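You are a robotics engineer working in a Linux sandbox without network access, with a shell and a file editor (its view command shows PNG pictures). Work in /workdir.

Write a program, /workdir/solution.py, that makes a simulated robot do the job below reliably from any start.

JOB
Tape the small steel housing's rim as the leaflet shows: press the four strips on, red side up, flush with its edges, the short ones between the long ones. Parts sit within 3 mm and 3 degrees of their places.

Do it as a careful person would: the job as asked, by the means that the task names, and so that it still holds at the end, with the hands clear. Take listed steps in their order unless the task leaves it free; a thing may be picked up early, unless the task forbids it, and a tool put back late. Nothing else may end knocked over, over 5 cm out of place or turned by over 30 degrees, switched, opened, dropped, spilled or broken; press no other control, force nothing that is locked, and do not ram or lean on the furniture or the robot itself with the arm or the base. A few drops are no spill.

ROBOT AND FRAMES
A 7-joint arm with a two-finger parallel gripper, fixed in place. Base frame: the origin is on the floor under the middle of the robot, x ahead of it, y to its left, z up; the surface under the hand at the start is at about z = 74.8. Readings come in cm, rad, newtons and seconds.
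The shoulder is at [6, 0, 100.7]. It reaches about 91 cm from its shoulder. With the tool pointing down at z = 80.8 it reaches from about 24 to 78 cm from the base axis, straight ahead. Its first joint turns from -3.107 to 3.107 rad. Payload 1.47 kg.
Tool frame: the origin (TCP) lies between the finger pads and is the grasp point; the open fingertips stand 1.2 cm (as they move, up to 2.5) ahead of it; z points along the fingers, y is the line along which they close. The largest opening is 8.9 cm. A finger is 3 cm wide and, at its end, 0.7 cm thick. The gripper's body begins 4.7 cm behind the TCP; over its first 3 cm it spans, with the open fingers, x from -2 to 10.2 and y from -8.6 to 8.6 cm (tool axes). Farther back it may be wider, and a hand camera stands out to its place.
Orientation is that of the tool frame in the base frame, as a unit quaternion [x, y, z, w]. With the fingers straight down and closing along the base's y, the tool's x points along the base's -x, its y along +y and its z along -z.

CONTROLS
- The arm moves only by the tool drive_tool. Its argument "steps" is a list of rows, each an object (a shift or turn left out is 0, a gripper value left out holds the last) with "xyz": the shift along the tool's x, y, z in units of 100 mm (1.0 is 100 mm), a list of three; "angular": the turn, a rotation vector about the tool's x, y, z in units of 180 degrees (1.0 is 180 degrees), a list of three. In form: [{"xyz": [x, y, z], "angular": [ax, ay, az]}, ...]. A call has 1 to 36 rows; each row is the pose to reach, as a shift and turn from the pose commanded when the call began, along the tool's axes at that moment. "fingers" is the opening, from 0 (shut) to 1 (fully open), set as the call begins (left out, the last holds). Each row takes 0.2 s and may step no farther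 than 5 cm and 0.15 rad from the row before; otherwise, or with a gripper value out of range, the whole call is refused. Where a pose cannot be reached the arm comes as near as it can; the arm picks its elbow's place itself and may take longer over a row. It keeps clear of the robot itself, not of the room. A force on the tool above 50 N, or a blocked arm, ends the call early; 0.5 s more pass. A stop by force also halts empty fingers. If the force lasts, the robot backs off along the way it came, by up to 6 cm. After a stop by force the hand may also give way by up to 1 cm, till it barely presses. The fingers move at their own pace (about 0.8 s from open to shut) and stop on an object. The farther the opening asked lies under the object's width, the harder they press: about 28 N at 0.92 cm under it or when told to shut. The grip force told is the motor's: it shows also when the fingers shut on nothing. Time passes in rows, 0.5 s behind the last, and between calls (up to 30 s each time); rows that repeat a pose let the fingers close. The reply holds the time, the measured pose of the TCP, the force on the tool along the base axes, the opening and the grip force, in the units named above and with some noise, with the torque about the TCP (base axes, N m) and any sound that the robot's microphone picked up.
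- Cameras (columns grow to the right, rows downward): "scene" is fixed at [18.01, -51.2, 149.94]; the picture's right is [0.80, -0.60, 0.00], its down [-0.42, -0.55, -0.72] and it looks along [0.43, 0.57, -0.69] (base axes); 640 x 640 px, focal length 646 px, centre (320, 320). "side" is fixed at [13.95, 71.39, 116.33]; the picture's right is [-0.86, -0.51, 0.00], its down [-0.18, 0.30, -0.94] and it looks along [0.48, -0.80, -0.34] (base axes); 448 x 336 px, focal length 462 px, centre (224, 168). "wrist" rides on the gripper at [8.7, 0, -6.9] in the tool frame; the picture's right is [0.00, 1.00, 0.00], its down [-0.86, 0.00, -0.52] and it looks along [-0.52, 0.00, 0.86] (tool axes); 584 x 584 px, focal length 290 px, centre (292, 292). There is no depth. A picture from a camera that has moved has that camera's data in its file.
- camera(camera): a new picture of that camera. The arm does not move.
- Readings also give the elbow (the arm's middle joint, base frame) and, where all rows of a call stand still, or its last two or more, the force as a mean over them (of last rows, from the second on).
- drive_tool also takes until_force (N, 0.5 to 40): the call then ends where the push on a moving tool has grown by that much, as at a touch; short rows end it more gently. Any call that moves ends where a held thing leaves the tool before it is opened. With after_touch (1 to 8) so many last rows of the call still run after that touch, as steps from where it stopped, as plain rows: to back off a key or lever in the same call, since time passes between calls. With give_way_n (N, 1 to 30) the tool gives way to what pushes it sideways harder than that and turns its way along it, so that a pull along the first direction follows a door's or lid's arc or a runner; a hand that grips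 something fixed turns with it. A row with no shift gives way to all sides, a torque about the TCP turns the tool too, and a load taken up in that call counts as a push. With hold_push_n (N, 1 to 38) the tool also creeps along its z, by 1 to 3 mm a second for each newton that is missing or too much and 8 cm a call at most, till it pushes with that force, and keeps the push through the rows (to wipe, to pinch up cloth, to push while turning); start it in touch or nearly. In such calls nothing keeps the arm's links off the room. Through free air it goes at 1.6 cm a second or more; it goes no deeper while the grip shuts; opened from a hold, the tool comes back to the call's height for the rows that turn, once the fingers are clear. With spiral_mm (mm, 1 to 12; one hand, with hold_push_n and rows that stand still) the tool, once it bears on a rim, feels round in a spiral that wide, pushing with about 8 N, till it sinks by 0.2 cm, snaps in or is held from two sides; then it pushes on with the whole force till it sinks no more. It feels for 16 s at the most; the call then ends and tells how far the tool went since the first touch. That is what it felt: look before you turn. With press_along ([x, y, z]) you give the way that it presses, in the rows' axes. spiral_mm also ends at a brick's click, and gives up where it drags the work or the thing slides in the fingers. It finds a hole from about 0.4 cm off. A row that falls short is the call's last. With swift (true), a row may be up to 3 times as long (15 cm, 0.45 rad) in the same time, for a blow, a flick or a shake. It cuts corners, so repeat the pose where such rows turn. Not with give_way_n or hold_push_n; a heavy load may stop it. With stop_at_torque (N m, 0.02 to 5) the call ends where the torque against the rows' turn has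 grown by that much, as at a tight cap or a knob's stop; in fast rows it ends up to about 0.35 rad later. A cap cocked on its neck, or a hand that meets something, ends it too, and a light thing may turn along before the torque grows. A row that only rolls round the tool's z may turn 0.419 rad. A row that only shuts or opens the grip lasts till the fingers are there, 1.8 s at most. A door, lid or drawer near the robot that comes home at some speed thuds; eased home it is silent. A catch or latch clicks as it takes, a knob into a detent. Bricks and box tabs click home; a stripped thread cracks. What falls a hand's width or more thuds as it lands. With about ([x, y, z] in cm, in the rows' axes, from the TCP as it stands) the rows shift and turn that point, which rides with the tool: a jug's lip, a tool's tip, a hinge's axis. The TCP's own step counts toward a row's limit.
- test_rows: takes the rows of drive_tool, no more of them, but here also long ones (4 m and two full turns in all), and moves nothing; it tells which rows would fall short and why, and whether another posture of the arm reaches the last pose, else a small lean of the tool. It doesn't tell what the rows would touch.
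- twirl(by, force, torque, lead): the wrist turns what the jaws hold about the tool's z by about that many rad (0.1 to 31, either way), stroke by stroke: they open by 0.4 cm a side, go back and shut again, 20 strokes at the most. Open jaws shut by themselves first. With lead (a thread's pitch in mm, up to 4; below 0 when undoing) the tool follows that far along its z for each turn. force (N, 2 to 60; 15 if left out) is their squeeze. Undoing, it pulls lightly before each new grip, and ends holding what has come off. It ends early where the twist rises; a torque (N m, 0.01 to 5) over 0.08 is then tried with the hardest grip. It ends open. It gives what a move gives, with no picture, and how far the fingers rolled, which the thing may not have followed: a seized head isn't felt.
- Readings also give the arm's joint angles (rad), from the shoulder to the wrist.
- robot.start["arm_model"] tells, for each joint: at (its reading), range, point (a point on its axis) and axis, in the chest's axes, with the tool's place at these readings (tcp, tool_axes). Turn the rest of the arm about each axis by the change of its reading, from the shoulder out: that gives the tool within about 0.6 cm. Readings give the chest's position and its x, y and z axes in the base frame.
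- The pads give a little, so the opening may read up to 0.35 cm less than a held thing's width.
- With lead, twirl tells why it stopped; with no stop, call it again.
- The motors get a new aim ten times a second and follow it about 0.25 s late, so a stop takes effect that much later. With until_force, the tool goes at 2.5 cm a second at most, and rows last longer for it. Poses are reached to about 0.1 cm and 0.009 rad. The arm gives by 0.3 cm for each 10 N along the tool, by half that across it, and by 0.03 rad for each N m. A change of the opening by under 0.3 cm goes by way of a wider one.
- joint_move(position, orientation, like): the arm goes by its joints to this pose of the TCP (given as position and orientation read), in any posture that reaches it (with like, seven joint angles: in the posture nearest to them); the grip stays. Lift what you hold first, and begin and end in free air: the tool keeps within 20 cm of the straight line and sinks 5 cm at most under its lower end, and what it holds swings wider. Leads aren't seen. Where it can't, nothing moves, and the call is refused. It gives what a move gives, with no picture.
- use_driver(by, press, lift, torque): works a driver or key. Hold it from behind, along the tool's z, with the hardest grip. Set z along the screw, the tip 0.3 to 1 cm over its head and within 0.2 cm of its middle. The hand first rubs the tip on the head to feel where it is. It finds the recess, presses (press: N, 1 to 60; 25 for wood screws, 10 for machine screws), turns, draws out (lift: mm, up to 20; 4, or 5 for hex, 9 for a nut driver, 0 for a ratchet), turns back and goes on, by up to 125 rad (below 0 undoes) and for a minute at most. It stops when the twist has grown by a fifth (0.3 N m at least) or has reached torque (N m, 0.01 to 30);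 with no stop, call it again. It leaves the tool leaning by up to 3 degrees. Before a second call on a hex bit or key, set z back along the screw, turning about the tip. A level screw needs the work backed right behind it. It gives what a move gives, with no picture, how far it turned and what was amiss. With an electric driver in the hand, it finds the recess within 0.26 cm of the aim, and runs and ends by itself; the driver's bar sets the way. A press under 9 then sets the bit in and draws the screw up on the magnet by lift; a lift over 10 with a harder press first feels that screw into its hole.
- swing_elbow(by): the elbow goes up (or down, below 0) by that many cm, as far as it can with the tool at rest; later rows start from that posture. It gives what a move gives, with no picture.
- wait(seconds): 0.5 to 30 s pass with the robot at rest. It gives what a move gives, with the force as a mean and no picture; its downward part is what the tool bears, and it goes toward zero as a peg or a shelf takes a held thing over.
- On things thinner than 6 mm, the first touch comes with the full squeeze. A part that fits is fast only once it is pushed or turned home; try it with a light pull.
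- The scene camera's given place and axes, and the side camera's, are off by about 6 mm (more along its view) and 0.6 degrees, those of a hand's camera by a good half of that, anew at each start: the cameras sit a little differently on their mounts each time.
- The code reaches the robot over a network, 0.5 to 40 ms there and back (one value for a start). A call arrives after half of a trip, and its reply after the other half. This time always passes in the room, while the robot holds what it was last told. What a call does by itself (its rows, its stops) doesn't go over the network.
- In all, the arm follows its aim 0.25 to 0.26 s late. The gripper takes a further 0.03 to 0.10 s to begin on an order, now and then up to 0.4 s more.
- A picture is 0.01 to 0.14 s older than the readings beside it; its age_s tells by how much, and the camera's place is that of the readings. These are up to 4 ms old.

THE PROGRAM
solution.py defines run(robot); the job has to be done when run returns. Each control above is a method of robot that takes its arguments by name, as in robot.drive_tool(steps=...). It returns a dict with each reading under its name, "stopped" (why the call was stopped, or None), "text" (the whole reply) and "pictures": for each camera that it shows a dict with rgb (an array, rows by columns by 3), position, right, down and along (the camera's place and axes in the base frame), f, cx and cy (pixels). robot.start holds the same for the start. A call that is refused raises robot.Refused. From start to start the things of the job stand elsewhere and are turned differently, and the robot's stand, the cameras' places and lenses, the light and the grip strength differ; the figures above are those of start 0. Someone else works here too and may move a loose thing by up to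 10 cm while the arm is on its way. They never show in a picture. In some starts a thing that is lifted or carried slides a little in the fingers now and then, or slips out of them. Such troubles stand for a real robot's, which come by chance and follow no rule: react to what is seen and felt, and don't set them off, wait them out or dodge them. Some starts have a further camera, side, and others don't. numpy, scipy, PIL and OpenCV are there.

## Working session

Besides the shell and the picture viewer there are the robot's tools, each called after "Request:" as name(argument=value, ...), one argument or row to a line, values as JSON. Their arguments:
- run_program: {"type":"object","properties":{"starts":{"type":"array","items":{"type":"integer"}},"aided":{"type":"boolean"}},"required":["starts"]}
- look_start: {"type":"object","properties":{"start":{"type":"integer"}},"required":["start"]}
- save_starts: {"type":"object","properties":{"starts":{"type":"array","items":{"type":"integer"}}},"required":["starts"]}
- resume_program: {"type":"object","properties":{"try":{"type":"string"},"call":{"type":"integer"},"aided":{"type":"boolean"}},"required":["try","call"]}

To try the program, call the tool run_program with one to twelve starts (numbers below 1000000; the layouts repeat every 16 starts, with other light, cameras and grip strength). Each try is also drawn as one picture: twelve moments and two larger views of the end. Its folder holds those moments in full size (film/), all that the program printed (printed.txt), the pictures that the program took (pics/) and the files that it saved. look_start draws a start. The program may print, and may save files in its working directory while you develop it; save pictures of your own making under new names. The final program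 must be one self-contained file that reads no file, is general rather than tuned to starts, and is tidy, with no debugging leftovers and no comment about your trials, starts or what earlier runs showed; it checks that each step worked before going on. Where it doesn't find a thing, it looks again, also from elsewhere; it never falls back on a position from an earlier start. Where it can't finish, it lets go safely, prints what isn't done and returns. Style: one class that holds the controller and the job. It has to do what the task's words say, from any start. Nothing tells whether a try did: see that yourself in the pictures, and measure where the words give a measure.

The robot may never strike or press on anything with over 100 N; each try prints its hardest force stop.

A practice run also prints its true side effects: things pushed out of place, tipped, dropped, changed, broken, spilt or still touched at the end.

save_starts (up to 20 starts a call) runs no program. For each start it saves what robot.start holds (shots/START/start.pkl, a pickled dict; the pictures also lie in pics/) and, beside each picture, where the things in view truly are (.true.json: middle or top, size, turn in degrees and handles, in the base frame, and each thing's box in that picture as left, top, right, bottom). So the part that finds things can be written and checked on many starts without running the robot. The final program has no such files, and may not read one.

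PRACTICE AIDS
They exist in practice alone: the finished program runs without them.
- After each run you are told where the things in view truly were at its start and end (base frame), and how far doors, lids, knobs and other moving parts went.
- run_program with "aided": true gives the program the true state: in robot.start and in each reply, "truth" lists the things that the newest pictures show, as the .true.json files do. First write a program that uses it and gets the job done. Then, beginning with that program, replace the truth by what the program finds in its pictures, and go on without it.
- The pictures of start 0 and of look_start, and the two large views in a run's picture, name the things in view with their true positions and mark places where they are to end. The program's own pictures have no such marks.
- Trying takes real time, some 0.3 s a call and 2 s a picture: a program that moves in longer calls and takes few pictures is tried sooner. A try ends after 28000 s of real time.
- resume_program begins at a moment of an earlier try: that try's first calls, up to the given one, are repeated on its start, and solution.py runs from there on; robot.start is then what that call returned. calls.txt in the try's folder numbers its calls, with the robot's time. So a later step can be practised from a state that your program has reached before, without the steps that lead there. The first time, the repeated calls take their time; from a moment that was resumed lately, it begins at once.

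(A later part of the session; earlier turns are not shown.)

```bash
cd /workdir; sed -n 420,820p dev/final.py
```

```text
            start = position + slack * tail + (hang + 1.5) * UP
            for point, turned in self.route(start, place):
                pose = axes if turned else self.axes
                self.travel(self.within_reach(np.r_[self.world([*point, 0])[:2], level], pose), pose, step=2.)
            self.travel(self.within_reach(start, axes), axes, step=2.)
        self.follow([(self.within_reach(position + slack * share ** 2 * tail + (.7 + share * hang) * UP, axes), axes)
                     for share in np.linspace(top, 0, 6 + int(1.2 * hang))])
        self.travel(position + .25 * UP, axes)
        self.settle(position + .25 * UP, axes)
        self.release()

    def plan_lay(self, hold, place):
        """The pose at which the held strip covers its place, and the way in which its longer part points."""
        side = -np.sign(hold.arcs.mean()) or 1.
        end = -1 if side > 0 else 0
        chord = side * (hold.points[-1] - hold.points[0])
        best = np.inf, None
        for heading in wrap(place.heading + np.array([0, np.pi])):
            for pitch in np.radians(np.arange(-40, 41, 5)):
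                axes = upright(heading, pitch)
                forward = upright(heading)[:, 0]
                slope = np.arctan2(-(axes @ chord)[2], side * (axes @ chord) @ forward)
                lift = -self.corner(np.zeros(3), axes)[2]
                outlet = axes @ hold.points[end]
                bow = (lift + outlet[2] - THICK) * np.tan(max(slope, 0) / 2)
                position = place.centre + (hold.arcs[end] - outlet @ forward + side * bow) * forward + lift * UP
                cost = (abs(pitch) + 3 * max(0, slope - hold.droop, -slope - .05 * (hold.droop > 0))
                        + .2 * self.swing(axes) + 9 * (abs(heading - np.arctan2(position[1], position[0])) > 2.5))
                if cost < best[0] and self.reaches(position + 6 * UP, axes) and self.clearance(position, axes) > .5:
                    best = cost, (position, axes, side * forward)
        if best[1] is None:
            raise LookupError('its place is out of reach')
        return best[1]

    def route(self, goal, place):
        """Waypoints that keep the strip off the housing's opening, each with whether the hand has turned by then."""
        here, there = self.local(self.position)[:2], self.local(goal)[:2]
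        lane = -HALF[1] - 8
        detour = [((here[0], lane), False), ((there[0], lane), True)]
        if (abs(here) < HALF + 2).all():
            return []
        if place.length == LONG:
            line = here + np.linspace(0, .9, 30)[:, None] * (there - here)
            return detour if there[1] < 0 and (abs(line) < HALF - RIM + [0, .5]).all(axis=1).any() else []
        if here[1] > -HALF[1] and here[0] * np.sign(there[0]) > HALF[0]:
            return [((here[0], there[1]), False), (there, False)]
        if here[1] > HALF[1] and abs(here[0]) < HALF[0] + 2:
            return [((there[0], here[1]), True)]
        return detour

    # ---- Finding the housing

    def find_housing(self, height=None):
        """Spot the housing, feel its height, and fit it and the camera's mounting to pictures from all round."""
        for view in self.housing_views():
            self.mount = np.zeros(6)
            spotted = self.spot_housing(view)
            if spotted is None:
                continue
            self.housing = spotted
            self.housing[3] -= np.pi * (self.local(SHOULDER)[1] > 0)
            across = self.facing(self.housing[3] + np.pi / 2, 0.)
            self.home(self.within_reach(np.r_[self.housing[:2], TABLE + 32], upright(across)), across)
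            views = self.look(self.housing[:3], across, 26., [0.])
            closer = self.spot_housing(views[0])
            if closer is None:
                continue
            closer[3] -= np.pi * round((closer[3] - self.housing[3]) / np.pi)
            self.housing, match = self.fit_housing(views, closer, (1., .6, .3))
            if match < .6:
                continue
            centre, aside = self.housing[:3], 5 * upright(across)[:, 1]
            views += self.look(centre, across - np.pi / 2, 31., (-.3, .25))
            views += self.look(centre + aside, across - np.pi / 2, 17., [-.1])
            views += self.look(centre, across, 26., (-.35, .35))
            level = self.feel_rim(across) if height is None else height
            views += self.look(centre - aside, across + np.pi / 2, 17., [-.1])
            views += self.look(centre, across + np.pi / 2, 31., (-.3, .25))
            self.housing, match = self.fit_housing(views, self.housing, (.9, .5, .25, .12, .1), level)
            if match > (.75 if height is None else .5) and level is not None:
                return self.mark_out()
        raise LookupError('the housing was not found')

    def housing_views(self):
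        """The pictures of the start, then new ones from several places over the bench."""
        if self.housing is None:
            yield from (self.view(self.robot.start['pictures'][name]) for name in ('scene', 'wrist'))
        for position in ((52., 0.), (48., -22.), (48., 22.), (36., 0.)):
            self.home(np.r_[position, TABLE + 35], 0.)
            yield self.view(self.robot.camera(camera='scene')['pictures']['scene'])
            yield self.snap()

    def spot_housing(self, view):
        """Search one picture for a level frame of the rim's size; return its rough pose, or None."""
        cell, size, pad, level = .33, 300, 55, TABLE + 8
        image = cv2.GaussianBlur(cv2.cvtColor(view.rgb, cv2.COLOR_RGB2LAB).astype(np.float32), (0, 0), 1.2)
        scales = np.exp(np.arange(-.3, .3, .025))
        scales = scales[abs((view.eye[2] - level) * (1 - 1 / scales)) < 6]
        best = 0, None
        for heading in np.radians(np.arange(0, 180, 4)):
            grid, plan = self.plan_view(view, image, np.array([55., 0., level]), heading, cell, size)
            lines = []
            for half, flat in zip(HALF, (plan, plan.transpose(1, 0, 2))):
                edge = np.linalg.norm(cv2.blur(np.nan_to_num(flat[2:] - flat[:-2]), (7, 1)), axis=2)
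                edge = cv2.blur(edge / (edge + 8), (int(1.8 * (half - RIM) / cell) | 1, 1))
                lines.append(np.pad(edge, ((pad + 1, pad + 1), (0, 0))))
            for scale in scales:
                sides = []
                for axis in (0, 1):
                    for sign in (-1, 1):
                        outer, inner, between = (
                            lines[axis][pad + sign * round((HALF[1 - axis] - inset) * scale / cell):][:size]
                            for inset in (0, RIM, RIM / 2))
                        side = np.sqrt(abs(outer * inner)) - between
                        sides.append(side.T if axis else side)
                score = np.mean(sides, axis=0) + np.min(sides, axis=0)
                if score.max() > best[0]:
                    row, column = np.unravel_index(score.argmax(), score.shape)
                    best = score.max(), np.r_[view.eye + (grid @ [column, row, 1] - view.eye) / scale, heading]
        return best[1] if best[0] > .7 else None

    def feel_rim(self, heading):
        """The height at which the fingertips meet the rim, or None."""
        self.fingers(.5)
        self.travel(self.world([0, RIM / 2 - HALF[1], TIP + 5]), upright(heading))
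        self.travel(self.position - 3 * UP)
        touched = self.touch(-4 * UP, step=.15)
        height = self.position[2] - TIP
        self.travel(self.position + 4 * UP)
        self.fingers(OPEN)
        return height if touched else None

    def fit_housing(self, views, housing, reaches, height=None):
        """Refine the housing's pose and the camera's mounting; return the pose and how well the edges agree."""
        rim = self.rim_outline()
        for reach in reaches:
            edges = [self.trace(view, view.colour, self.placed(rim, housing), reach) for view in views]

            def misfit(values):
                points = self.placed(rim, values[:4])[0]
                return np.r_[self.errors(views, edges, points, reach, values[10], values[4:10]),
                             values[4:] / [.3, .3, .6, .005, .005, .005, .3],
                             0 if height is None else 500 * (values[2] - height)]

            values = least_squares(misfit, np.r_[housing, self.mount, 0], x_scale='jac', max_nfev=20).x
            housing, self.mount = values[:4], values[4:10]
        return housing, self.agreement([self.trace(view, view.colour, self.placed(rim, housing), .1) for view in views])

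    def track_housing(self, views, place):
        """Follow the housing's play in its fixture by the bare rim and the strips on it; False if it is lost."""
        rim = self.rim_outline()
        for other in self.taped + [place]:
            apart = abs((self.world(rim[0]) - other.centre) @ turn(other.heading * UP))[:, :2]
            rim = rim[:, (apart > [other.length / 2 + .6, 1.8]).any(axis=1)]
        marks = [(other.outline, [view.redness for view in views]) for other in self.taped if other.outline is not None]
        marks += [(rim, [view.colour for view in views])] * (rim.shape[1] > 0)
        for reach in (.5, .25, .12):
            edges = [[self.trace(view, image, self.placed(outline, self.housing), reach)
                      for view, image in zip(views, images)] for outline, images in marks]

            def misfit(change):
                errors = [self.errors(views, traced, self.placed(outline, self.housing + change)[0], reach, 0)
                          for traced, (outline, _) in zip(edges, marks)]
                return np.concatenate(errors + [change / [.2, .2, 1e-4, .02]])

            self.housing = self.housing + least_squares(misfit, np.zeros(4), x_scale='jac', max_nfev=12).x
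        self.mark_out()
        return all(self.agreement(sum(edges, []), way) > .3 for way in upright(self.housing[3]).T[:2])

    def mark_out(self):
        for place in self.places:
            place.centre, place.heading = self.world([*place.spot, 0]), self.housing[3] + place.angle

    @staticmethod
    def rim_outline():
        """Points on the rim's outer and inner edges, with their tangents and outward directions."""
        rows = []
        for half, side in ((HALF, 1), (HALF - RIM, -1)):
            for axis in (0, 1):
                tangent, outward = np.eye(3)[axis], np.eye(3)[1 - axis]
                rows += [(run * tangent + sign * half[1 - axis] * outward, tangent, side * sign * outward)
                         for sign in (-1, 1) for run in np.linspace(.6 - half[axis], half[axis] - .6, 24)]
        return np.array(rows).transpose(1, 0, 2)

    @staticmethod
    def placed(outline, housing):
        points, tangents, outward = outline @ turn(housing[3] * UP).T
        return points + housing[:3], tangents, outward

    def local(self, points):
        return (points - self.housing[:3]) @ turn(self.housing[3] * UP)

    def world(self, points):
        return self.housing[:3] + np.asarray(points, float) @ turn(self.housing[3] * UP).T

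    def ground(self, points):
        """The height of what stands under the points: bench, fixture, housing, or the leaflet behind it."""
        local = self.local(points)
        beyond = (abs(local[..., :2]) - HALF).max(axis=-1)
        height = np.select([beyond < -RIM - .3, beyond < .3, beyond < 2.8], [1.4 - DEPTH, .2, 1.2 - DEPTH], self.floor)
        leaflet = np.where(abs(local[..., 0]) < 34, 1.4 * (local[..., 1] - HALF[1] - 4.5), 0) - DEPTH
        return self.housing[2] + np.maximum(height, leaflet)

    def hidden(self, view, points):
        """Which of the points the housing hides from the camera."""
        eye, points = self.local(self.camera(view)[0]), self.local(points)
        way = (eye - points) * (np.maximum(-points[:, 2], 0) / (eye[2] - points[:, 2]))[:, None]
        over = [(abs(points + share * way)[:, :2] < HALF + .1).all(axis=1) for share in np.linspace(0, 1, 8)]
        through = (abs(points + way)[:, :2] < HALF - RIM - .1).all(axis=1)
        return (points[:, 2] < -.4) & np.any(over, axis=0) & ~(over[0] & through)

    # ---- Finding strips. A strip's shape is its middle, heading and roll, followed by the slope of each link.

    def find_strip(self, length):
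        """Look from one station after another, and closer at anything doubtful, for a loose strip of this length."""
        doubted, fallback = [], None
        for spot, heading, height in self.stations(length):
            for _ in range(3):
                views = self.look(spot, self.facing(heading), height)
                strips = [strip for strip in self.find_red(views, spot)
                          if (strip.length == length if strip.sure else not self.among(strip, doubted, 1.))]
                strips = strips or self.find_fallen(views, spot, length)
                if not strips:
                    break
                strips.sort(key=lambda strip: (self.among(strip, self.racked[length], 1.5), not strip.sure,
                                               np.hypot(*strip.shape[:2])))
                strip = strips[0]
                if strip.sure:
                    return self.remember(strip, strips)
                doubted.append(strip)
                if strip.length == length and strip.share > .6 and any(strip.ends):
                    fallback = strip
                spot, heading, height = self.station(strip, length)
            if fallback is not None:
                return self.remember(fallback, [fallback])
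        raise LookupError('it is nowhere to be seen')

    def stations(self, length):
        """Spot, heading and height to look from: where such strips were seen or lost, then all round the housing."""
        while self.hints[length]:
            yield self.hints[length].pop()
        side = -1 if length == LONG else 1
        spots = [self.world([side * x, y, -4])
                 for x, y in ((27, 2), (-27, 2), (0, -18), (0, 0), (25, -20), (-25, -20))]
        for heading, height in ((self.housing[3], 33.), (self.housing[3] + np.pi / 2, 27.)):
            yield from ((spot, heading, height) for spot in spots)

    def station(self, strip, length):
        nodes = self.chain(strip)[0]
        chord = nodes[-1] - nodes[0]
        return nodes.mean(axis=0), np.arctan2(chord[1], chord[0]), 12 + .8 * length

    def remember(self, strip, strips):
        """Note where to look for this strip, and for the others that were seen with it."""
        strips = [other for other in strips if other.length == strip.length]
        if not self.racked[strip.length]:
            self.racked[strip.length] = strips
            self.hints[strip.length] += [self.station(other, strip.length) for other in strips
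                                         if not self.among(other, [strip], 1.5)]
        self.hints[strip.length].append(self.station(strip, strip.length))
        return strip

    @staticmethod
    def among(strip, others, distance):
        return any(np.linalg.norm(other.shape[:3] - strip.shape[:3]) < distance for other in others)

    def find_red(self, views, spot):
        """The strips round the spot that show their red side."""
        for view in views:
            self.mark_red(view)
        points, weights = self.red_points(views, spot)
        strips = []
        for _ in range(6):
            if len(points) < 30:
                break
            run = self.densest_run(points, weights)
            if run.sum() > 20:
                guesses = self.guesses(views, points[run], weights[run])
                strips += self.best_of([self.fit_strip(views, guess) for guess in guesses])
            points, weights = points[~run], weights[~run]
        return strips

    def mark_red(self, view):
        """Add each pixel's redness and its depth inside a red patch; -1 marks glare, fingers and finished strips."""
        red, green, blue = view.colour.transpose(2, 0, 1)
        mask = red - np.maximum(green, blue) > .3 * (red + 20)
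        glare = ~mask & (red > green - 12) & (red > (np.percentile(red[mask], 60) if mask.any() else 255))
        blind = cv2.morphologyEx(glare.astype(np.uint8), cv2.MORPH_OPEN, np.ones((5, 5)))
        blind[int(self.finger_row(view)):] = 1
        for place in self.taped:
            box = np.array([(-1, -1, 1), (1, -1, 1), (1, 1, 1), (-1, 1, 1)]) * [place.length / 2 + .3, 1.25, THICK]
            corners = self.project(view, place.centre + box @ turn(place.heading * UP).T)
            cv2.fillConvexPoly(blind, np.round(corners).astype(np.int32), 1)
        mask = cv2.morphologyEx((mask | (blind > 0)).astype(np.uint8), cv2.MORPH_CLOSE, np.ones((5, 5)))
        view.redness = red - green
        view.core = np.where(blind, -1, cv2.distanceTransform(mask, cv2.DIST_L2, 3))

    def core_at(self, view, points):
        return map_coordinates(view.core, self.project(view, points)[:, ::-1].T, order=0, cval=-1.)

    def red_depth(self, views, points):
        """How far inside a red patch each point lies in each view; NaN where that view cannot tell."""
        depths = []
        for view in views:
            eye, axes = self.camera(view)
            depth = self.core_at(view, points) * abs((points - eye) @ axes[:, 2]) / view.focal
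            depths.append(np.where((depth < 0) | self.hidden(view, points), np.nan, depth))
        return np.array(depths)

    def red_points(self, views, spot):
        """Points in the room that are red from every side, weighted by how central they are."""
        levels = self.housing[2] + np.arange(-DEPTH - 1.5, 4.5, .3)
        grid = np.arange(-24, 24.1, .4)
        points = np.stack(np.meshgrid(grid + spot[0], grid + spot[1], levels), axis=-1).reshape(-1, 3)
        points = points[(self.local(points)[:, 1] < HALF[1] + 6) | (np.hypot(*points.T[:2]) < 74)]
        points = points[sum(self.core_at(view, points) > 1 for view in views) >= 2]
        depths = self.red_depth(views, points)
        depth = np.nan_to_num(depths, nan=9).min(axis=0)
        keep = (depth > .35) & (np.isfinite(depths).sum(axis=0) >= 2)
        return points[keep], np.minimum(depth[keep], 1) ** 3

    @staticmethod
    def densest_run(points, weights):
        """Which points make up the densest unbroken band, seen from above."""
        best = 0, None
        for heading in np.radians(np.arange(0, 180, 3)):
            plan = points @ turn(heading * UP)
            cells = ((plan - plan.min(axis=0))[:, :2] / [1, .4]).astype(int)
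            density = np.zeros(cells.max(axis=0) + 1)
            np.add.at(density, tuple(cells.T), weights)
            density = cv2.blur(np.sqrt(density), (3, 13), borderType=cv2.BORDER_CONSTANT)
            if density.max() > best[0]:
                best = density.max(), cells - np.unravel_index(density.argmax(), density.shape)
        cells = best[1]
        band = abs(cells[:, 1]) <= 3
        filled = np.unique(cells[band, 0])
        runs = np.split(filled, np.flatnonzero(np.diff(filled) > 4) + 1)
        return band & np.isin(cells[:, 0], min(runs, key=lambda run: abs(run).min()))

    def guesses(self, views, points, weights):
        """Rough strips of either length along a band of red points."""
        flat = np.r_[np.linalg.eigh(np.cov(points[:, :2].T, aweights=weights))[1][:, -1], 0]
        axis = np.linalg.eigh(np.cov(points.T, aweights=weights ** 2))[1][:, -1]
        bins = np.floor(points @ axis * np.sign(axis @ flat) / 1.5)
        slices = [bins == k for k in np.unique(bins)]
        slices = [part for part in slices if weights[part].sum() > .25 * weights.sum() / len(slices)]
        if len(slices) < 3:
            return []
        spine = np.array([np.average(points[part], axis=0, weights=weights[part] ** 2) for part in slices])
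        spine[1:-1] = (spine[:-2] + 2 * spine[1:-1] + spine[2:]) / 4
        outs = spine[[0, -1]] - spine[[2, -3]]
        outs *= 20 / np.linalg.norm(outs, axis=1, keepdims=True)
        spine = np.vstack([spine[0] + outs[0], spine, spine[-1] + outs[1]])
        arc = np.r_[0, np.cumsum(np.linalg.norm(np.diff(spine, axis=0), axis=1))]
        spine = np.column_stack([np.interp(np.arange(0, arc[-1], .1), arc, spine[:, k]) for k in range(3)])
        votes = np.nansum(np.sign(self.red_depth(views, spine) - .02), axis=0) / len(views)
        votes -= .02 * (spine[:, 2] < self.housing[2] - DEPTH - 1)
        windows = [(np.convolve(votes, np.ones(round(length * 10)), 'valid'), length) for length in (LONG, SHORT)]
        strips = []
        for sums, length in windows:
            if sums.max() > .6 * max(sums.max() for sums, _ in windows):
                nodes = spine[(sums.argmax() + np.linspace(0, length * 10 - 1, LINKS[length] + 1)).astype(int)]
                links = np.diff(nodes, axis=0)
                strips.append(SimpleNamespace(length=length, shape=np.r_[
                    nodes[len(links) // 2:][:2].mean(axis=0), np.arctan2(flat[1], flat[0]), 0,
                    np.arctan2(links[:, 2], links @ flat)]))
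        return strips

    def find_fallen(self, views, spot, length):
        """The strips round the spot that stand on edge or lie red side down on the bench."""
        strips = []
        for bar in self.bars(views, spot, length):
            fits = [self.fit_strip(views, guess, contrast=5.)
                    for guess in (self.straight(length, bar.shape[:3], bar.shape[3]), bar)]
            strips += self.best_of([fit for fit in fits if fit.face[2] < .4
                                    and self.local(self.chain(fit)[0])[:, 2].max() < 2.5 - DEPTH])
        return strips

    def bars(self, views, spot, length):
        """Straight or bowed lines of this length that stand out from the bench, as rough strips on edge."""
        cell, centre = .25, np.r_[spot[:2], self.housing[2] - DEPTH + .6]
        across, along = cell * np.mgrid[-20:21, -60:61]
        weights = np.select([abs(along) < length / 2, abs(along) < length / 2 + 3], [1., -1.]) * cell / length / 3
        links = (np.arange(LINKS[length]) + .5) / LINKS[length] - .5
        peaks, bars = [], []
        for heading in np.radians(np.arange(0, 180, 3)):
            ridge = 0
            for view in views:
                redness = view.redness[:int(self.finger_row(view))]
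                grid, plan = self.plan_view(view, redness, centre, heading, cell, 220)
                crest = cv2.dilate(plan, np.ones((3, 1))) - np.maximum(np.roll(plan, 6, 0), np.roll(plan, -6, 0))
                ridge += np.clip(np.nan_to_num(crest) / 15, 0, 1) / len(views)
            for bend in np.linspace(-.9, .9, 7):
                score = cv2.filter2D(ridge, -1, weights * (abs(across - bend * along ** 2 / length / 2) < 1.5 * cell))
                for _ in range(3):
                    row, column = np.unravel_index(score.argmax(), score.shape)
                    shape = np.r_[grid @ [column, row, 1], heading, np.pi / 2, -bend * links]
                    peaks.append((score[row, column], SimpleNamespace(length=length, shape=shape)))
                    score[max(0, row - 8):row + 9] = 0
        for score, bar in sorted(peaks, key=lambda peak: -peak[0]):
            if score > .4 and not self.among(bar, bars, length / 3):
```

```bash
cd /workdir; sed -n 820,1169p dev/final.py
```

```text
            if score > .4 and not self.among(bar, bars, length / 3):
                bars.append(bar)
        return bars[:4]

    def fit_strip(self, views, strip, reaches=(.9, .6, .3, .15), contrast=10.):
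        """Fit a strip's shape to its edges. match is the share of the visible edge that agrees, share of all of it."""
        def traced(reach):
            outline = self.strip_outline(strip)
            edges = [self.trace(view, view.redness, outline, reach) for view in views]
            for view, edge in zip(views, edges):
                edge.seen &= ~self.hidden(view, outline[0]) & (self.core_at(view, outline[0] - .5 * outline[2]) >= 0)
                edge.found &= edge.seen & (edge.strength > contrast)
                edge.seen &= edge.found | (self.core_at(view, outline[0] + .3 * outline[2]) >= 0)
            return edges

        for reach in reaches:
            edges, before = traced(reach), strip.shape

            def misfit(values):
                points = self.strip_outline(SimpleNamespace(length=strip.length, shape=values[:-1]))[0]
                return np.r_[self.errors(views, edges, points, reach, values[-1]), values[-1] / .3,
                             2.5 * np.sin(2 * values[4]), 2 * np.diff(values[5:-1]), .5 * (values[:-1] - before)]

            shape = least_squares(misfit, np.r_[before, 0], x_scale='jac', max_nfev=12).x[:-1]
            strip = SimpleNamespace(length=strip.length, shape=shape)
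        edges = traced(.1)
        good = np.array([edge.found & (abs(edge.shift) < 1.5) for edge in edges])
        seen = np.array([edge.seen for edge in edges])
        ends = [(good[:, end::2].sum(), seen[:, end::2].sum()) for end in (-6, -5)]
        strip.match = min([good.sum() / max(seen.sum(), 1)] + [(hit + 2) / (count + 2) + .3 for hit, count in ends])
        strip.share = np.mean(good.sum(axis=0) >= min(2, len(views)))
        strip.ends = [hit > 1 for hit, _ in ends]
        strip.sure = all(strip.ends) and min(strip.share, strip.match) > .85
        strip.face = self.red_face(views, strip)
        return strip

    @staticmethod
    def best_of(fits):
        fits = [fit for fit in fits if fit.match > .75 and fit.share > .45]
        return sorted(fits, key=lambda fit: -fit.match - .3 * fit.share)[:1]

    def red_face(self, views, strip):
        """The way in which the strip's red side faces."""
        nodes, links, side = self.chain(strip)
        normal = np.cross(links.mean(axis=0), side)
        normal /= np.linalg.norm(normal)
        facing = np.array([normal @ (view.eye - strip.shape[:3]) for view in views])
        sign = np.sign(facing[abs(facing).argmax()])
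        redness = [np.median(map_coordinates(view.redness, self.project(view, nodes[1:-1])[:, ::-1].T, order=1))
                   for view, seen in zip(views, sign * facing) if seen > .6 * abs(facing).max()]
        return sign * normal * (1 if max(redness) > 35 else -1)

    @staticmethod
    def straight(length, middle, heading):
        return SimpleNamespace(length=length, shape=np.r_[middle, heading, np.zeros(LINKS[length] + 1)])

    @staticmethod
    def chain(strip):
        """The ends of a strip's links, their directions, and the direction across the strip."""
        heading, roll, slopes = strip.shape[3], strip.shape[4], strip.shape[5:]
        axes = turn(heading * UP) @ turn([roll, 0, 0])
        links = np.cos(slopes)[:, None] * axes[:, 0] + np.sin(slopes)[:, None] * axes[:, 2]
        nodes = np.vstack([np.zeros(3), np.cumsum(links, axis=0)]) * strip.length / len(links)
        return nodes - nodes[len(links) // 2:][:2].mean(axis=0) + strip.shape[:3], links, axes[:, 1]

    def spine(self, strip):
        """Distances along a strip from its middle, a millimetre apart, and the points there."""
        nodes = self.chain(strip)[0]
        arcs = np.arange(-strip.length / 2, strip.length / 2 + .01, .1)
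        knots = np.linspace(-strip.length / 2, strip.length / 2, len(nodes))
        return arcs, np.column_stack([np.interp(arcs, knots, nodes[:, k]) for k in range(3)])

    def strip_outline(self, strip):
        """Points on a strip's long edges and, last, three on either end, with tangents and outward directions."""
        nodes, links, side = self.chain(strip)
        spine = np.concatenate([nodes[:-1] + share * np.diff(nodes, axis=0) for share in (.15, .38, .62, .85)])
        tips = np.concatenate([nodes[[0, -1]] + share * WIDE * side for share in (-.25, 0, .25)])
        points = np.vstack([spine + side * WIDE / 2, spine - side * WIDE / 2, tips])
        tangents = np.vstack([np.tile(links, (8, 1)), np.tile(side, (6, 1))])
        outward = np.vstack([np.repeat([side, -side], len(spine), axis=0), np.tile([-links[0], links[-1]], (3, 1))])
        return np.array([points, tangents, outward])

    # ---- Pictures

    def look(self, target, heading, height, asides=(-.3, 0., .3)):
        """Pictures of the target from this high above it, each from a share of that height to one side."""
        height = max(height, self.housing[2] + 17 - target[2])
        outward = np.sign(upright(heading)[:, 1] @ (target - SHOULDER))
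        for shift in (0, .1, .2, .3, .4):
            poses = [self.viewpoint(target, heading, height, (aside - shift * outward) * height,
                                    (-.28, .28, -.15, .15, 0) if 0 < k < len(asides) - 1 else (0, .15, -.15, .3, -.3))
                     for k, aside in enumerate(asides)]
            if all(self.reaches(*pose) for pose in poses):
                break
        self.rise()
        if np.linalg.norm(poses[-1][0] - self.position) < np.linalg.norm(poses[0][0] - self.position):
            poses.reverse()
        views = []
        for position, axes in poses:
            if self.move(self.within_reach(position, axes), axes) and np.linalg.norm(self.reply['force']) > 8:
                raise RuntimeError('the hand met something on its way')
            views.append(self.snap())
        return views

    def viewpoint(self, target, heading, height, aside, pitches):
        """The first pose, by order of the pitches, that is free and within reach and has the target in view."""
        level = upright(heading)
        eye = height * (UP + .21 * level[:, 0]) + aside * level[:, 1]
        poses = []
        for pitch in pitches:
            for roll in (0, -.2, .2, -.4, .4):
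                axes = level @ turn([0, pitch, 0]) @ turn([roll, 0, 0])
                if abs(np.arctan2(aside, height) - roll) < .55:
                    poses.append((target + turn(pitch * level[:, 1]) @ eye - axes @ self.lens, axes))
        return next((pose for pose in poses if self.reaches(*pose) and self.clearance(*pose) > 3), poses[0])

    def snap(self):
        """A picture of the hand camera, placed by the tool's measured pose."""
        view = self.view(self.robot.camera(camera='wrist')['pictures']['wrist'])
        view.eye, view.axes = self.position + self.axes @ self.lens, self.axes @ self.lens_axes
        return view

    def view(self, picture):
        return SimpleNamespace(
            rgb=picture['rgb'], colour=cv2.GaussianBlur(picture['rgb'].astype(np.float32), (0, 0), .7),
            eye=np.array(picture['position'], float), focal=picture['f'],
            axes=np.column_stack([picture['right'], picture['down'], picture['along']]),
            centre=np.array([picture['cx'], picture['cy']]) - .5, tool=(self.position, self.axes))

    def camera(self, view, mount=None):
        """The camera's place and axes, corrected for how it sits on its mount."""
        mount = self.mount if mount is None else mount
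        return view.eye + view.axes @ mount[:3], view.axes @ turn(mount[3:])

    def project(self, view, points, mount=None):
        eye, axes = self.camera(view, mount)
        local = (points - eye) @ axes
        return view.centre + view.focal * local[..., :2] / np.maximum(local[..., 2:], .1)

    def finger_row(self, view):
        """The picture's row from which on the fingers may be in the way."""
        position, axes = view.tool
        return self.project(view, position + axes @ [PAD + .5, 0., TIP])[1]

    def plan_view(self, view, image, centre, heading, cell, size):
        """The level plane round the centre as seen from above, and the matrix from its cells to the room."""
        eye, axes = self.camera(view)
        lens = np.array([[view.focal, 0, view.centre[0]], [0, view.focal, view.centre[1]], [0, 0, 1]]) @ axes.T
        steps = cell * turn(heading * UP)[:, :2]
        grid = np.c_[steps, centre - steps @ [size / 2, size / 2]]
        return grid, cv2.warpPerspective(image, lens @ (grid - np.outer(eye, [0, 0, 1])), (size, size),
                                         flags=cv2.INTER_LINEAR | cv2.WARP_INVERSE_MAP, borderValue=(np.nan,) * 3)

    def trace(self, view, image, outline, reach):
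        """For each point of an outline, the edge in the image that lies within reach of it, to a part of a pixel."""
        points, tangents, outward = outline
        at = self.project(view, points)
        along = self.project(view, points + .05 * tangents) - at
        along /= np.linalg.norm(along, axis=1, keepdims=True) + 1e-9
        normal = along[:, ::-1] * [1, -1]
        spread = np.sum((self.project(view, points + .05 * outward) - at) * normal, axis=1) / .05
        normal *= np.sign(spread)[:, None]
        limit = np.maximum(reach * abs(spread), 2.)
        offsets = np.arange(-np.ceil(min(limit.max(), 30)) - 1.5, np.ceil(min(limit.max(), 30)) + 2, .5)
        grid = (at[:, None, None] + offsets[:, None, None] * normal[:, None, None]
                + np.arange(-2, 3)[:, None] * along[:, None, None])
        profile = cv2.remap(image, grid.reshape(len(at), -1, 2).astype(np.float32), None, cv2.INTER_CUBIC,
                            borderMode=cv2.BORDER_REPLICATE)
        profile = profile.reshape(len(at), len(offsets), 5, -1).mean(axis=2)
        fall = profile[:, :-2] - profile[:, 2:]
        fall = fall[..., 0] if image.ndim == 2 else np.linalg.norm(fall, axis=2)
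        offsets = offsets[2:-2]
        before, here, after = fall[:, :-2], fall[:, 1:-1], fall[:, 2:]
        peaks = (here >= before) & (here > after) & (here > 4) & (abs(offsets) <= limit[:, None])
        merit = peaks * np.sqrt(abs(here)) * (1 - .6 * (offsets / limit[:, None]) ** 2)
        pick = np.arange(len(at)), merit.argmax(axis=1)
        bend = np.minimum((before - 2 * here + after)[pick], -1e-6)
        shift = offsets[pick[1]] + .25 * (before - after)[pick] / bend
        seen = (at > 4).all(axis=1) & (at[:, 0] < image.shape[1] - 4) & (at[:, 1] < self.finger_row(view))
        return SimpleNamespace(pixel=at + shift[:, None] * normal, normal=normal, shift=shift, seen=seen,
                               found=seen & peaks[pick], strength=here[pick], tangents=tangents)

    def errors(self, views, edges, points, reach, bloom, mount=None):
        """Pixels from the points to their traced edges, less the bloom of a bright face, with outliers damped."""
        errors = np.concatenate([np.sum((self.project(view, points, mount) - edge.pixel) * edge.normal, 1)[edge.found]
                                 for view, edge in zip(views, edges)]) + bloom
        scale = .3 + 3 * reach
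        return np.sign(errors) * scale * np.sqrt(np.log1p((errors / scale) ** 2))

    @staticmethod
    def agreement(edges, way=None):
        """The share of an outline's visible points that lie on an edge; with a way, only where it runs that way."""
        seen = [edge.seen & (way is None or abs(edge.tangents @ way) > .7) for edge in edges]
        agree = sum(np.sum(part & edge.found & (abs(edge.shift) < 1.2)) for part, edge in zip(seen, edges))
        return agree / max(1, sum(part.sum() for part in seen))

    # ---- The arm

    def command(self, tool, **arguments):
        try:
            self.note(tool(**arguments))
        except self.robot.Refused as refusal:
            raise RuntimeError(f'a move was refused ({refusal})') from refusal
        return self.reply['stopped']

    def note(self, reply):
        self.reply, self.before = reply, self.position
        self.position = np.array(reply['position'], float)
        self.axes = Rotation.from_quat(reply['orientation']).as_matrix()

    def follow(self, poses, **options):
        """Drive through poses given in the base frame; return why the call was stopped, if it was."""
        rows = [{'xyz': (self.axes.T @ (position - self.position) / 10).tolist(),
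                 'angular': (Rotation.from_matrix(self.axes.T @ axes).as_rotvec() / np.pi).tolist()}
                for position, axes in poses]
        return self.command(self.robot.drive_tool, steps=rows, **options)

    def move(self, position, axes=None, step=3., **options):
        """Drive straight to a pose, turning the way that keeps the wrist within its range."""
        axes = self.axes if axes is None else axes
        while True:
            swing = self.heading(axes) - self.heading(self.axes)
            tilt = Rotation.from_matrix((turn(swing * UP) @ self.axes).T @ axes).as_rotvec()
            way = position - self.position
            count = 1 + int(max(np.linalg.norm(way) / step, (abs(swing) + np.linalg.norm(tilt)) / .12))
            poses = [(self.position + share * way, turn(share * swing * UP) @ self.axes @ turn(share * tilt))
                     for share in np.arange(1, min(count, 35) + 1) / count]
            stopped = self.follow(poses + poses[-1:], **options)
            if stopped or count <= 35 or np.linalg.norm(self.position - poses[-1][0]) > 1:
                return stopped

    def travel(self, position, axes=None, step=3.):
        """Move through free air, and check that the hand arrived with whatever it carries."""
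        axes = self.axes if axes is None else axes
        for _ in range(3):
            stopped = self.move(position, axes, step)
            if self.carrying and not self.holding():
                raise RuntimeError('the strip slipped out of the fingers')
            if np.linalg.norm(self.reply['force']) > 12:
                raise RuntimeError('the hand met something on its way')
            if np.linalg.norm(self.position - position) < 1:
                return
            if stopped and 'left the tool' not in stopped:
                break
        raise RuntimeError('the hand did not get to where it was sent')

    def settle(self, position, axes, slack=.06):
        """Correct the pose until it is within the slack."""
        for _ in range(8):
            error = abs(self.axes.T @ (position - self.position)) / [1.3, 1, 2]
            twist = abs(Rotation.from_matrix(self.axes.T @ axes).as_rotvec()) / [2, 3, 1]
            if error.max() < slack and twist.max() < slack / 18:
                return
            self.travel(position, axes)

    def approach(self, hover, axes, up=UP):
        """Go to a pose from above, clear of the housing."""
        self.rise()
        above = hover + max(0, self.housing[2] + 3 - self.corner(hover, axes)[2]) * up
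        self.travel(self.within_reach(above, axes), axes)
        self.travel(hover, axes, step=2.)
        self.settle(hover, axes, slack=.15)

    def rise(self, height=4.):
        """Lift the fingertips to at least this height over the rim."""
        gap = self.housing[2] + height - self.corner(self.position, self.axes)[2]
        if gap > .5:
            self.travel(self.position + min(gap, 6) * UP, step=1.5)
        if gap > 6.5:
            self.travel(self.within_reach(self.position + (gap - 6) * UP, self.axes), step=1.5)

    def touch(self, way, step=.1):
        """Feel along a shift; True once a second, short push confirms a touch."""
        start = self.position
        for _ in range(3):
            if not self.move(start + way, step=step, until_force=3.):
                return False
            if self.move(self.position + way * .3 / np.linalg.norm(way), step=.1, until_force=3.):
                return True
        return True

    def home(self, position, heading):
        """Go to an upright pose high over the bench, with the elbow up and the wrist mid-range."""
        bearing = np.arctan2(position[1], position[0])
        try:
            self.command(self.robot.joint_move, position=position.tolist(),
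                         orientation=Rotation.from_matrix(upright(heading)).as_quat().tolist(),
                         like=[bearing, .2, 0., 1.8, 0., 1.2, bearing - heading])
        except RuntimeError:
            self.travel(position, upright(heading))

    def fingers(self, width):
        self.command(self.robot.drive_tool, steps=[{}] * 3, fingers=width / SPAN)

    def shut(self, width, **options):
        self.command(self.robot.drive_tool, steps=[{}] * 4, fingers=width / SPAN, **options)
        return self.holding()

    def holding(self):
        return self.reply['gripper_force'] > 2 and self.reply['width'] > WIDE - .35

    def release(self):
        self.carrying = False
        self.fingers(OPEN + .4)
        self.move(self.position + 3 * UP, step=1.)
        self.fingers(OPEN)

    def facing(self, heading, near=None):
        """The heading or its opposite, whichever is the shorter turn and within the wrist's range."""
        near = self.heading(self.axes) if near is None else near
        bearing = np.arctan2(self.housing[1], self.housing[0])
        return min(wrap(heading + np.array([0, np.pi])),
                   key=lambda option: abs(option - near) + 9 * (abs(option - bearing) > 2.2))

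    def swing(self, axes):
        """How far the wrist has to turn to get to these axes."""
        return abs(self.heading(axes) - self.heading(self.axes))

    @staticmethod
    def heading(axes):
        return np.arctan2(axes[0, 1], -axes[1, 1])

    @staticmethod
    def corner(position, axes):
        """The middle between the fingertips' lowest corners."""
        return position + axes @ [-PAD * np.sign(axes[2, 0]), 0., TIP]

    def clearance(self, position, axes, part=HAND):
        points = position + part @ axes.T
        return np.min(points[:, 2] - self.ground(points))

    @staticmethod
    def reaches(position, axes):
        """Whether the arm's links are long enough for the pose, and it is not too near the base."""
        wrist = position - 24.7 * axes[:, 2] - SHOULDER
        along = wrist @ axes[:, 2]
        across = np.linalg.norm(wrist - along * axes[:, 2])
        return np.hypot(across - 7.6, along) < 63.7 and np.hypot(*position[:2]) > 27

    def within_reach(self, position, axes):
        """The position, drawn in toward the robot as far as it takes to reach it."""
        inward = (SHOULDER - position) * [1, 1, 0]
        for share in np.arange(0, .4, .01):
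            if self.reaches(position + share * inward, axes):
                return position + share * inward
        return position


def run(robot):
    Taper(robot).run()
```

```bash
cd /workdir; cat dev/spy.py; cat dev/s2.py; cat dev/rep.py; cat dev/x12.py; cat dev/x13.py; cat dev/x14.py; cat dev/x6.py
```

```text
import pickle, time, builtins
LIMIT=1100
def print(*a): builtins.print(*a); log('      >>',*a)
def log(*a): builtins.print(*a,file=open('log.txt','a'))
np.set_printoptions(precision=2,suppress=True,linewidth=200)
class Spy:
    def __init__(s,r): s.r=r; s.Refused=r.Refused; s.start=r.start; s.truth=r.start.get('truth'); s.t=0; s.n=0
    def __getattr__(s,n):
        f=getattr(s.r,n)
        def g(**k):
            d=f(**k); s.n+=1; s.t=d.get('time_s',s.t)
            if n=='camera': s.truth=d.get('truth')
            open('replies.txt','a').write(f'--- {s.n} {n} {str(k)[:150]}\n'+d['text']+'\n')
            if 'out of reach' in d['text']: log('   !! reach',s.n,d['position'])
            if s.n>LIMIT: raise SystemError('dev limit')
            if d.get('stopped') and 'as much as was asked' not in d['stopped'] and 'row 2: the held' not in d['stopped']: log('   !!',s.n,s.t,d['stopped'][:70],d['position'])
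            return d
        return g
class Dev(Taper):
    def say(s,*a): log(f'[{s.robot.n} {s.robot.t:.0f}s]',*a)
    def true(s,key,near):
        ts=[t for t in s.robot.truth or [] if key in t['name']]
        return min(ts,key=lambda t:np.linalg.norm(np.array(t['centre'][:2])-near[:2])) if ts else None
    def inhand(s,tag):
        if s.robot.truth is None: return
        s.snap(); t=s.true('strip',s.position)
        if t: s.say('  hand',tag,'rel',np.array(t['centre'])-s.position+[0,0,TIP],t['yaw'],t['tilt'],np.array(t['foot_top_z'])-s.position[2]+TIP,s.reply['width'],s.reply['gripper_force'])
    def find_housing(s,*a):
        Taper.find_housing(s,*a); s.say('housing',s.housing[:3],np.degrees(s.housing[3]).round(2),s.mount[:3])
    def look(s,*a,**k):
        v=Taper.look(s,*a,**k); s.lastviews=v; return v
    def find_red(s,views,spot):
        S=Taper.find_red(s,views,spot)
        s.dump('f',views,spot)
        s.say('find at',s.local(spot),[(x.length,round(float(x.match),2),round(float(x.share),2)) for x in S]); return S
    def dump(s,tag,views,spot):
        pickle.dump(dict(views=[{k:v for k,v in vars(v).items() if k not in('core','redness','colour')} for v in views],spot=spot,housing=s.housing,mount=s.mount,lens=(s.lens,s.lens_axes),taped=[vars(p) for p in s.taped],truth=s.robot.truth),open(f'{tag}_{s.robot.n:03d}.pkl','wb'))
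    def find_strip(s,length):
        x=Taper.find_strip(s,length); s.say('strip',s.local(x.shape[:3]),np.degrees(x.shape[3:]).round(0)); return x
    def pick(s,strip):
        h=Taper.pick(s,strip)
        if h is None: return
        s.say('picked arcs',h.arcs[[0,-1]],'depth',TIP-h.points[[0,-1],2],'head',np.degrees(s.heading(s.axes)).round(0),s.reply['width'],s.reply['gripper_force']); return h
    def settle(s,p,R,slack=.06):
        n=s.robot.n; Taper.settle(s,p,R,slack)
        if slack<.1: s.say('  settled',s.robot.n-n,s.position-p,np.degrees(Rotation.from_matrix(s.axes@R.T).as_rotvec())); s.inhand('low')
    def follow(s,poses,**k):
        return Taper.follow(s,poses,**k)
    def let_go(s):
        if s.carrying:
            s.say('DROP at',s.local(s.position),'holding',s.holding()); s.robot.camera(camera='scene')
            for t in s.robot.truth or []:
                if 'strip' in t['name'] and np.linalg.norm(np.array(t['centre'])[:2]-s.position[:2])<16: s.say('    ',t['name'][:5],s.local(np.array(t['centre'])),t['yaw'],t['tilt'],t['foot_top_z'])
        Taper.let_go(s)
    def rel(s,place):
        t=s.true('strip',place.centre); h=s.true('housing',place.centre)
        if t and h: return (np.array(t['centre'])-h['centre']-(place.centre-s.housing[:3]))[:2],t['yaw'],t['foot_top_z'],h['centre'][:2]
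    def fit_strip(s,*a,**k):
        s.fit=Taper.fit_strip(s,*a,**k); return s.fit
    def inspect(s,place):
        r=Taper.inspect(s,place); s.dump('i',s.lastviews,place.centre); s.seen=((s.chain(s.fit)[0]-place.centre)@turn(place.heading*UP),s.fit.match); n=s.seen[0]; R=turn(place.heading*UP); e=R@np.r_[(n[0,0]+n[-1,0])/2,n[:,1].mean(),0]
        s.say('INSPECT',place.name,np.round(r,2),'H',s.housing[:2],np.degrees(s.housing[3]).round(2),'seen',e[:2],'yaw',np.degrees((n[-1,1]-n[0,1])/place.length).round(1),'top',n[:,2].max().round(2),'m',round(s.seen[1],2),'true',s.rel(place)); return r
    def shut(s,*a,**k):
        r=Taper.shut(s,*a,**k)
        if k: s.say('  nip',r,s.reply['width'],s.local(s.corner(s.position,s.axes)),s.reply['force'])
        return r
    def topple(s,strip):
        s.say('  nip: topple',strip.face); Taper.topple(s,strip); s.inhand('toppled')
    def turn_over(s,strip):
        s.say('  nip: turn over',strip.face); Taper.turn_over(s,strip); s.inhand('turned')
    def peel(s,strip):
        s.say('  peel'); h=Taper.peel(s,strip); s.robot.camera(camera='scene'); t=s.true('strip',s.position); t and s.say('  peeled',t['foot_top_z']); return h
def run(robot):
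    h=Dev(Spy(robot)); h.run()
    if h.robot.truth:
        h.look(h.housing[:3],0,26,[0.])
        for p in h.taped: h.say('END',p.name,h.rel(p))
def resumed(robot,f,cls=None):
    r=Spy(robot); r.start=dict(r.start,pictures=dict(wrist=dict(rgb=np.zeros((4,4,3)),position=[0,0,0],right=[1,0,0],down=[0,1,0],along=[0,0,1],f=1,cx=0,cy=0)))
    h=(cls or Dev)(r); d=pickle.load(open('/workdir/runs/'+f,'rb')); h.lens,h.lens_axes=d.get('lens',(np.array([8.67,0,-6.94]),turn(np.radians([-24.39,-24.42,87.59])))); h.housing=d['housing']; h.mount=d['mount']; h.mark_out(); h.taped=h.places[:len(d['taped'])]
    for p,q in zip(h.taped,d['taped']): p.outline=q.get('outline')
    h.spot=d['spot']; return h
def fresh(robot,cls=None):
    r=Spy(robot); a=robot.camera(camera='scene'); b=robot.camera(camera='wrist')
    r.start=dict(robot.wait(seconds=.5),pictures=dict(scene=a['pictures']['scene'],wrist=b['pictures']['wrist']))
    h=(cls or Dev)(r); h.fingers(OPEN); h.find_housing(); return h
import sys,re,numpy as np
for r in sys.argv[1:]:
    L=open(r+'/log.txt').read().split('\n'); ev=[]; end=[]
    for l in L:
        if 'END' in l:
            m=re.search(r'END (\w+ \w+) strip \(array\(\[(.*?)\]\), (\S+), \[(.*?)\]',l)
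            if m:
                y=float(m[3]); y=(y+45)%90-45
                end.append(f"{np.abs(np.array(m[2].split(','),float)).max():.2f}/{y:.0f}/{m[4].split(',')[1].strip()}")
        elif 'DROP' in l: ev.append('drop'+str(np.round(np.array(re.search(r'\[([^\[]*?)\] hold',l)[1].split(),float)).astype(int).tolist()).replace(' ',''))
        elif 'peeled' in l: ev.append('peel'+l.split(',')[-1].strip(' ]'))
        elif 'turn over' in l: ev.append('TURN')
        elif 'topple' in l and 'nip' in l: ev.append('TOPPLE')
        elif '>>' in l and 'slipped' not in l and 'all four' not in l: ev.append('<'+' '.join(l.split()[1:])[:60].replace(' strip:',':')+'>')
        elif '!!' in l and 'left the tool' not in l: ev.append(' '.join(l.split())[:70])
    print(r[5:],L[-2][:12],*end,'|',*ev)
import sys,re
t=open(sys.argv[1]+'/replies.txt').read().split('--- ')[1:]
for b in t:
    n=int(b.split()[0])
    if int(sys.argv[2])<=n<=int(sys.argv[3]):
        g=lambda k:(re.search(r'^'+k+r': (.*)$',b,re.M) or [0,''])[1]
        st=[l for l in b.split('\n')[1:] if l and not re.match(r'(time_s|position|orientation|force|moment|width|gripper_force|joint|elbow|chest|stops so|taken)',l)]
        print(n,b.split()[1][:6],g('time_s'),g('position'),'F',g('force'),'w',g('width'),g('gripper_force'),' '.join(st)[:110])

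LIMIT=2500
class W(Dev):
    def now(s):
        s.robot.camera(camera='scene'); return s.true('long',s.spot)
    def fz(s): return s.reply.get('mean force',s.reply['force'])[2]
    def tack(s,push):
        out=[]
        for k in range(4):
            s.touch(-1.*UP)
            if push: s.command(s.robot.drive_tool,steps=[{}]*6,hold_push_n=push)
            F=[]; free=0
            for _ in range(10):
                s.follow([(s.position+.08*UP,s.axes)]*4) if 0 else s.command(s.robot.drive_tool,steps=[{'xyz':(s.axes.T@(.008*UP)).tolist()}]*4)
                F.append(s.fz())
                if F[-1]<-.65: out.append(F); return out,True
                free+=F[-1]<.5
                if free>=3: break
            out.append(F)
            if not s.holding(): raise RuntimeError('lost in tack')
            s.move(s.position+.6*UP,step=.2)
        s.touch(-1.*UP)
        return out,False
    def ease(s,path,way,n,**k):
        F=[]
        for i in range(1,len(path),n):
            rows=[(p,s.R0) for p in path[i:i+n]]
            s.follow(rows+rows[-1:]*2,**k)
            f=np.array(s.reply.get('mean force',s.reply['force'])); F.append(round(float(f@way),1))
            if not s.holding(): s.say('    F',*F); raise RuntimeError('slipped at %.1f'%(path[i][2]-path[0][2]))
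        s.say('    F',*F)
    def reset(s):
        s.hints[LONG]=[(s.spot,0.,30.)]; s.blocked=[]
        strip=s.find_strip(LONG); s.floor=.05-DEPTH
        if s.plan_grip(strip) is None: s.say('RESULT  nogrip'); return
        if s.pick(strip) is None: return
        s.rise(14)
        s.travel(s.world([-12,-18,14+TIP]),upright(s.facing(s.housing[3])))
        s.travel(s.world([-12,-18,-8+TIP+.3])); s.release(); s.spot=s.world([-12,-18,-8])
    def trial(s,path='old',links=4,push=5,give=0,dz=.06,n=12):
        name=f'{path},{links},p{push},g{give},dz{dz}'
        t=s.now(); s.spot=np.array(t['centre'])
        if t['foot_top_z'][1]>74.9: s.reset(); t=s.now(); s.spot=np.array(t['centre'])
        if t['foot_top_z'][1]>74.9: s.say('RESULT  notflat',t['foot_top_z'],t['tilt']); return
        strip=s.straight(LONG,np.r_[t['centre'][:2],74.17],np.radians(t['yaw'])); strip.face=UP; s.floor=.05-DEPTH
        s.name=name
        axes, forward, corner = s.take_end(strip)
        start, nip = (s.position, s.axes), s.corner(s.position, s.axes); s.R0=axes
        free=links*3.4
        if path=='old':
            height=.57*free; run=free-np.sqrt((free-.37)**2-height**2)
            h=np.arange(0,height,dz); r=run*np.sin(np.pi/2*h/height)
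        else:
            slope=.5
            h=np.arange(0,20,dz); r=np.where(h<2.4,.8*h**2/6.8,.68+slope*(h-2.4))
            keep=(free-r)**2+h**2<(free-.37)**2; keep|=h<3
            m=np.flatnonzero(keep)[-1]; h,r=h[:m],r[:m]; height,run=h[-1],r[-1]
        s.ease(s.position+h[:,None]*UP+r[:,None]*forward,forward,n,**({'give_way_n':give} if give else {}))
        slack=SLACK
        steps=np.array([(run, height, 0), (run + .1, .9 * height, .65), (.7 * slack + .3 * run, .45 * height, .6),(slack, .25, 0)])
        s.follow([s.bent(start, nip + STUB * forward, forward, *(before + (after - before) * k / count))
                     for before, after, count in zip(steps, steps[1:], (6, 3, 6)) for k in range(1, count + 1)])
        if not s.holding(): raise RuntimeError('lost in arch')
        F,ok=s.tack(push)
        a=s.now()
        s.release(); b=s.now()
        s.say('RESULT',name,('OK  ' if b['foot_top_z'][1]>75.2 else 'flat') if a['foot_top_z'][1]>75.2 else 'noarch',ok,a['foot_top_z'][1],b['foot_top_z'][1],'shift',*[round((np.array(x['centre'])-t['centre'])@forward,1) for x in (a,b)],[np.round(f,1).tolist() for f in F])
def run(robot):
    h=W(Spy(robot)); h.fingers(OPEN); h.find_housing(); h.spot=h.world([-12,-18,-8]); h.name=''
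    h.pick(h.find_strip(LONG)); h.rise(14)
    h.travel(h.world([-12,-18,14+TIP]),upright(h.heading(h.axes)))
    h.travel(h.world([-12,-18,-8+TIP+.3])); h.release()
    rng=np.random.default_rng(int(abs(h.mount[0])*1e5))
    for k in range(ROUNDS):
      for i in rng.permutation(len(VARS)):
        try: h.trial(**VARS[i])
        except (RuntimeError,LookupError) as e: h.say('RESULT',h.name,'ERR',e); h.let_go()

LIMIT=1500
class W(Dev):
    def peel(s,strip):
        axes, forward, corner = s.take_end(strip); L=strip.length
        nip=s.corner(s.position,s.axes)
        heights = np.arange(0, (.85 if L==LONG else .37)*L, .06)[:, None]
        s.draw(s.position + heights * UP + s.peel_run(L, heights) * forward)
        along, runs = upright(s.heading(axes))[:, 0], np.array([-.3, .3])
        arc = (nip - corner - (L / 2 - L / LINKS[L] + STUB) * forward) @ along
        points = s.corner(np.zeros(3), axes) + THICK * UP + runs[:, None] * along
        s.robot.camera(camera='scene')
        return SimpleNamespace(points=points @ axes, arcs=arc + runs, length=L, droop=0.)
    def follow(s,poses,**k):
        if getattr(s,'film',0) and len(poses)>24 and not k and abs(poses[0][0][2]-poses[-1][0][2])>10:
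            n=len(poses)//3+1
            for i in range(0,len(poses),n):
                r=Dev.follow(s,poses[i:i+n]); s.robot.camera(camera='scene')
            return r
        return Dev.follow(s,poses,**k)
def run(robot):
    h=W(Spy(robot)); h.fingers(OPEN); h.find_housing(); place=h.places[0]
    h.lay(place); h.hints[LONG]=[(place.centre,place.heading,31.)]
    for k in range(7):
        try:
            strip=h.find_strip(LONG); h.film=k<2
            if h.among(strip,h.racked[LONG],3): break
            h.floor=.05-DEPTH
            hold=h.peel(strip) if strip.face[2]>.4 and np.ptp(h.chain(strip)[0][:,2])<.8 else h.pick(strip)
            if hold is None: continue
            h.say('RESULT arcs',hold.arcs)
            h.carry(hold,place); h.hints[LONG][-1]=place.centre,place.heading,31.
            h.inspect(place)
        except RuntimeError as e:
            h.say('RESULT ERR',e); h.let_go()

class W(Dev):
    def tries(s,point,others,distance):
        n=Taper.tries(point,others,distance)
        if distance==1.2 and s.want:
            arcs,spine=s.spine(s.cur); a=arcs[np.linalg.norm(spine-point,axis=1).argmin()]
            n+=20*(abs(a-s.want)>.3)
        return n
    def unroll(s,*a):
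        s.say('RESULT unroll',a); r=Taper.unroll(s,*a); s.robot.camera(camera='scene'); t=s.true('long',s.position); s.say('RESULT',s.local(np.array(t['centre'])),t['yaw'],t['tilt'],t['foot_top_z']); s.want=0
    def pick(s,strip):
        s.cur=strip; return Dev.pick(s,strip)
def run(robot):
    h=W(Spy(robot)); h.fingers(OPEN); h.find_housing()
    k=int(h.housing[0]>60)+2*int(h.housing[1]>-5)
    for place,h.want in zip(h.places,[(10.5,-7.6),(-9.5,10),(-10.5,9.5),(7.6,-10)][k]):
        h.lay(place); h.taped.append(place)

def run(robot):
    h=Dev(Spy(robot)); h.fingers(OPEN); h.find_housing(); h.mark_out()
    rng=np.random.default_rng(int(abs(h.mount[0])*1e5))
    for L,u in ((LONG,-32),(SHORT,30),(LONG,-6),(SHORT,14)):
        try:
            h.pick(h.find_strip(L)); h.hints[L].pop(); h.rise(12)
            hd=h.heading(h.axes); A=upright(hd)@turn([rng.uniform(-.7,.7),0,0])
            h.travel(h.world([u,-13,15]),A)
            h.carrying=False
            h.follow([(h.world([u,-13-k*rng.uniform(.8,1.2),15]),A) for k in range(1,7)],fingers=.4)
            h.travel(h.position,upright(hd)); h.fingers(OPEN)
            h.robot.camera(camera='scene')
            edge=[t for t in h.robot.truth if 'strip' in t['name'] and 60<t['tilt']<120]
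            h.say('tilts',[t['tilt'] for t in h.robot.truth if 'strip' in t['name']])
            if edge:
                t=edge[0]; L=LONG if 'long' in t['name'] else SHORT
                h.say('nip EDGE',t['name'],h.local(np.array(t['centre'])),t['yaw'])
                h.hints[L].append((np.array(t['centre'])+rng.uniform(-4,4,3)*[1,1,0],hd,34.))
                for _ in range(2):
                    s=h.find_strip(L); 
                    if s.face[2]<.4: h.pick(s); break
                    h.hints[L][-1]=(np.array(t['centre']),np.radians(t['yaw']),20.)
                return
        except RuntimeError as e:
            h.say('setup',e); h.let_go()
```

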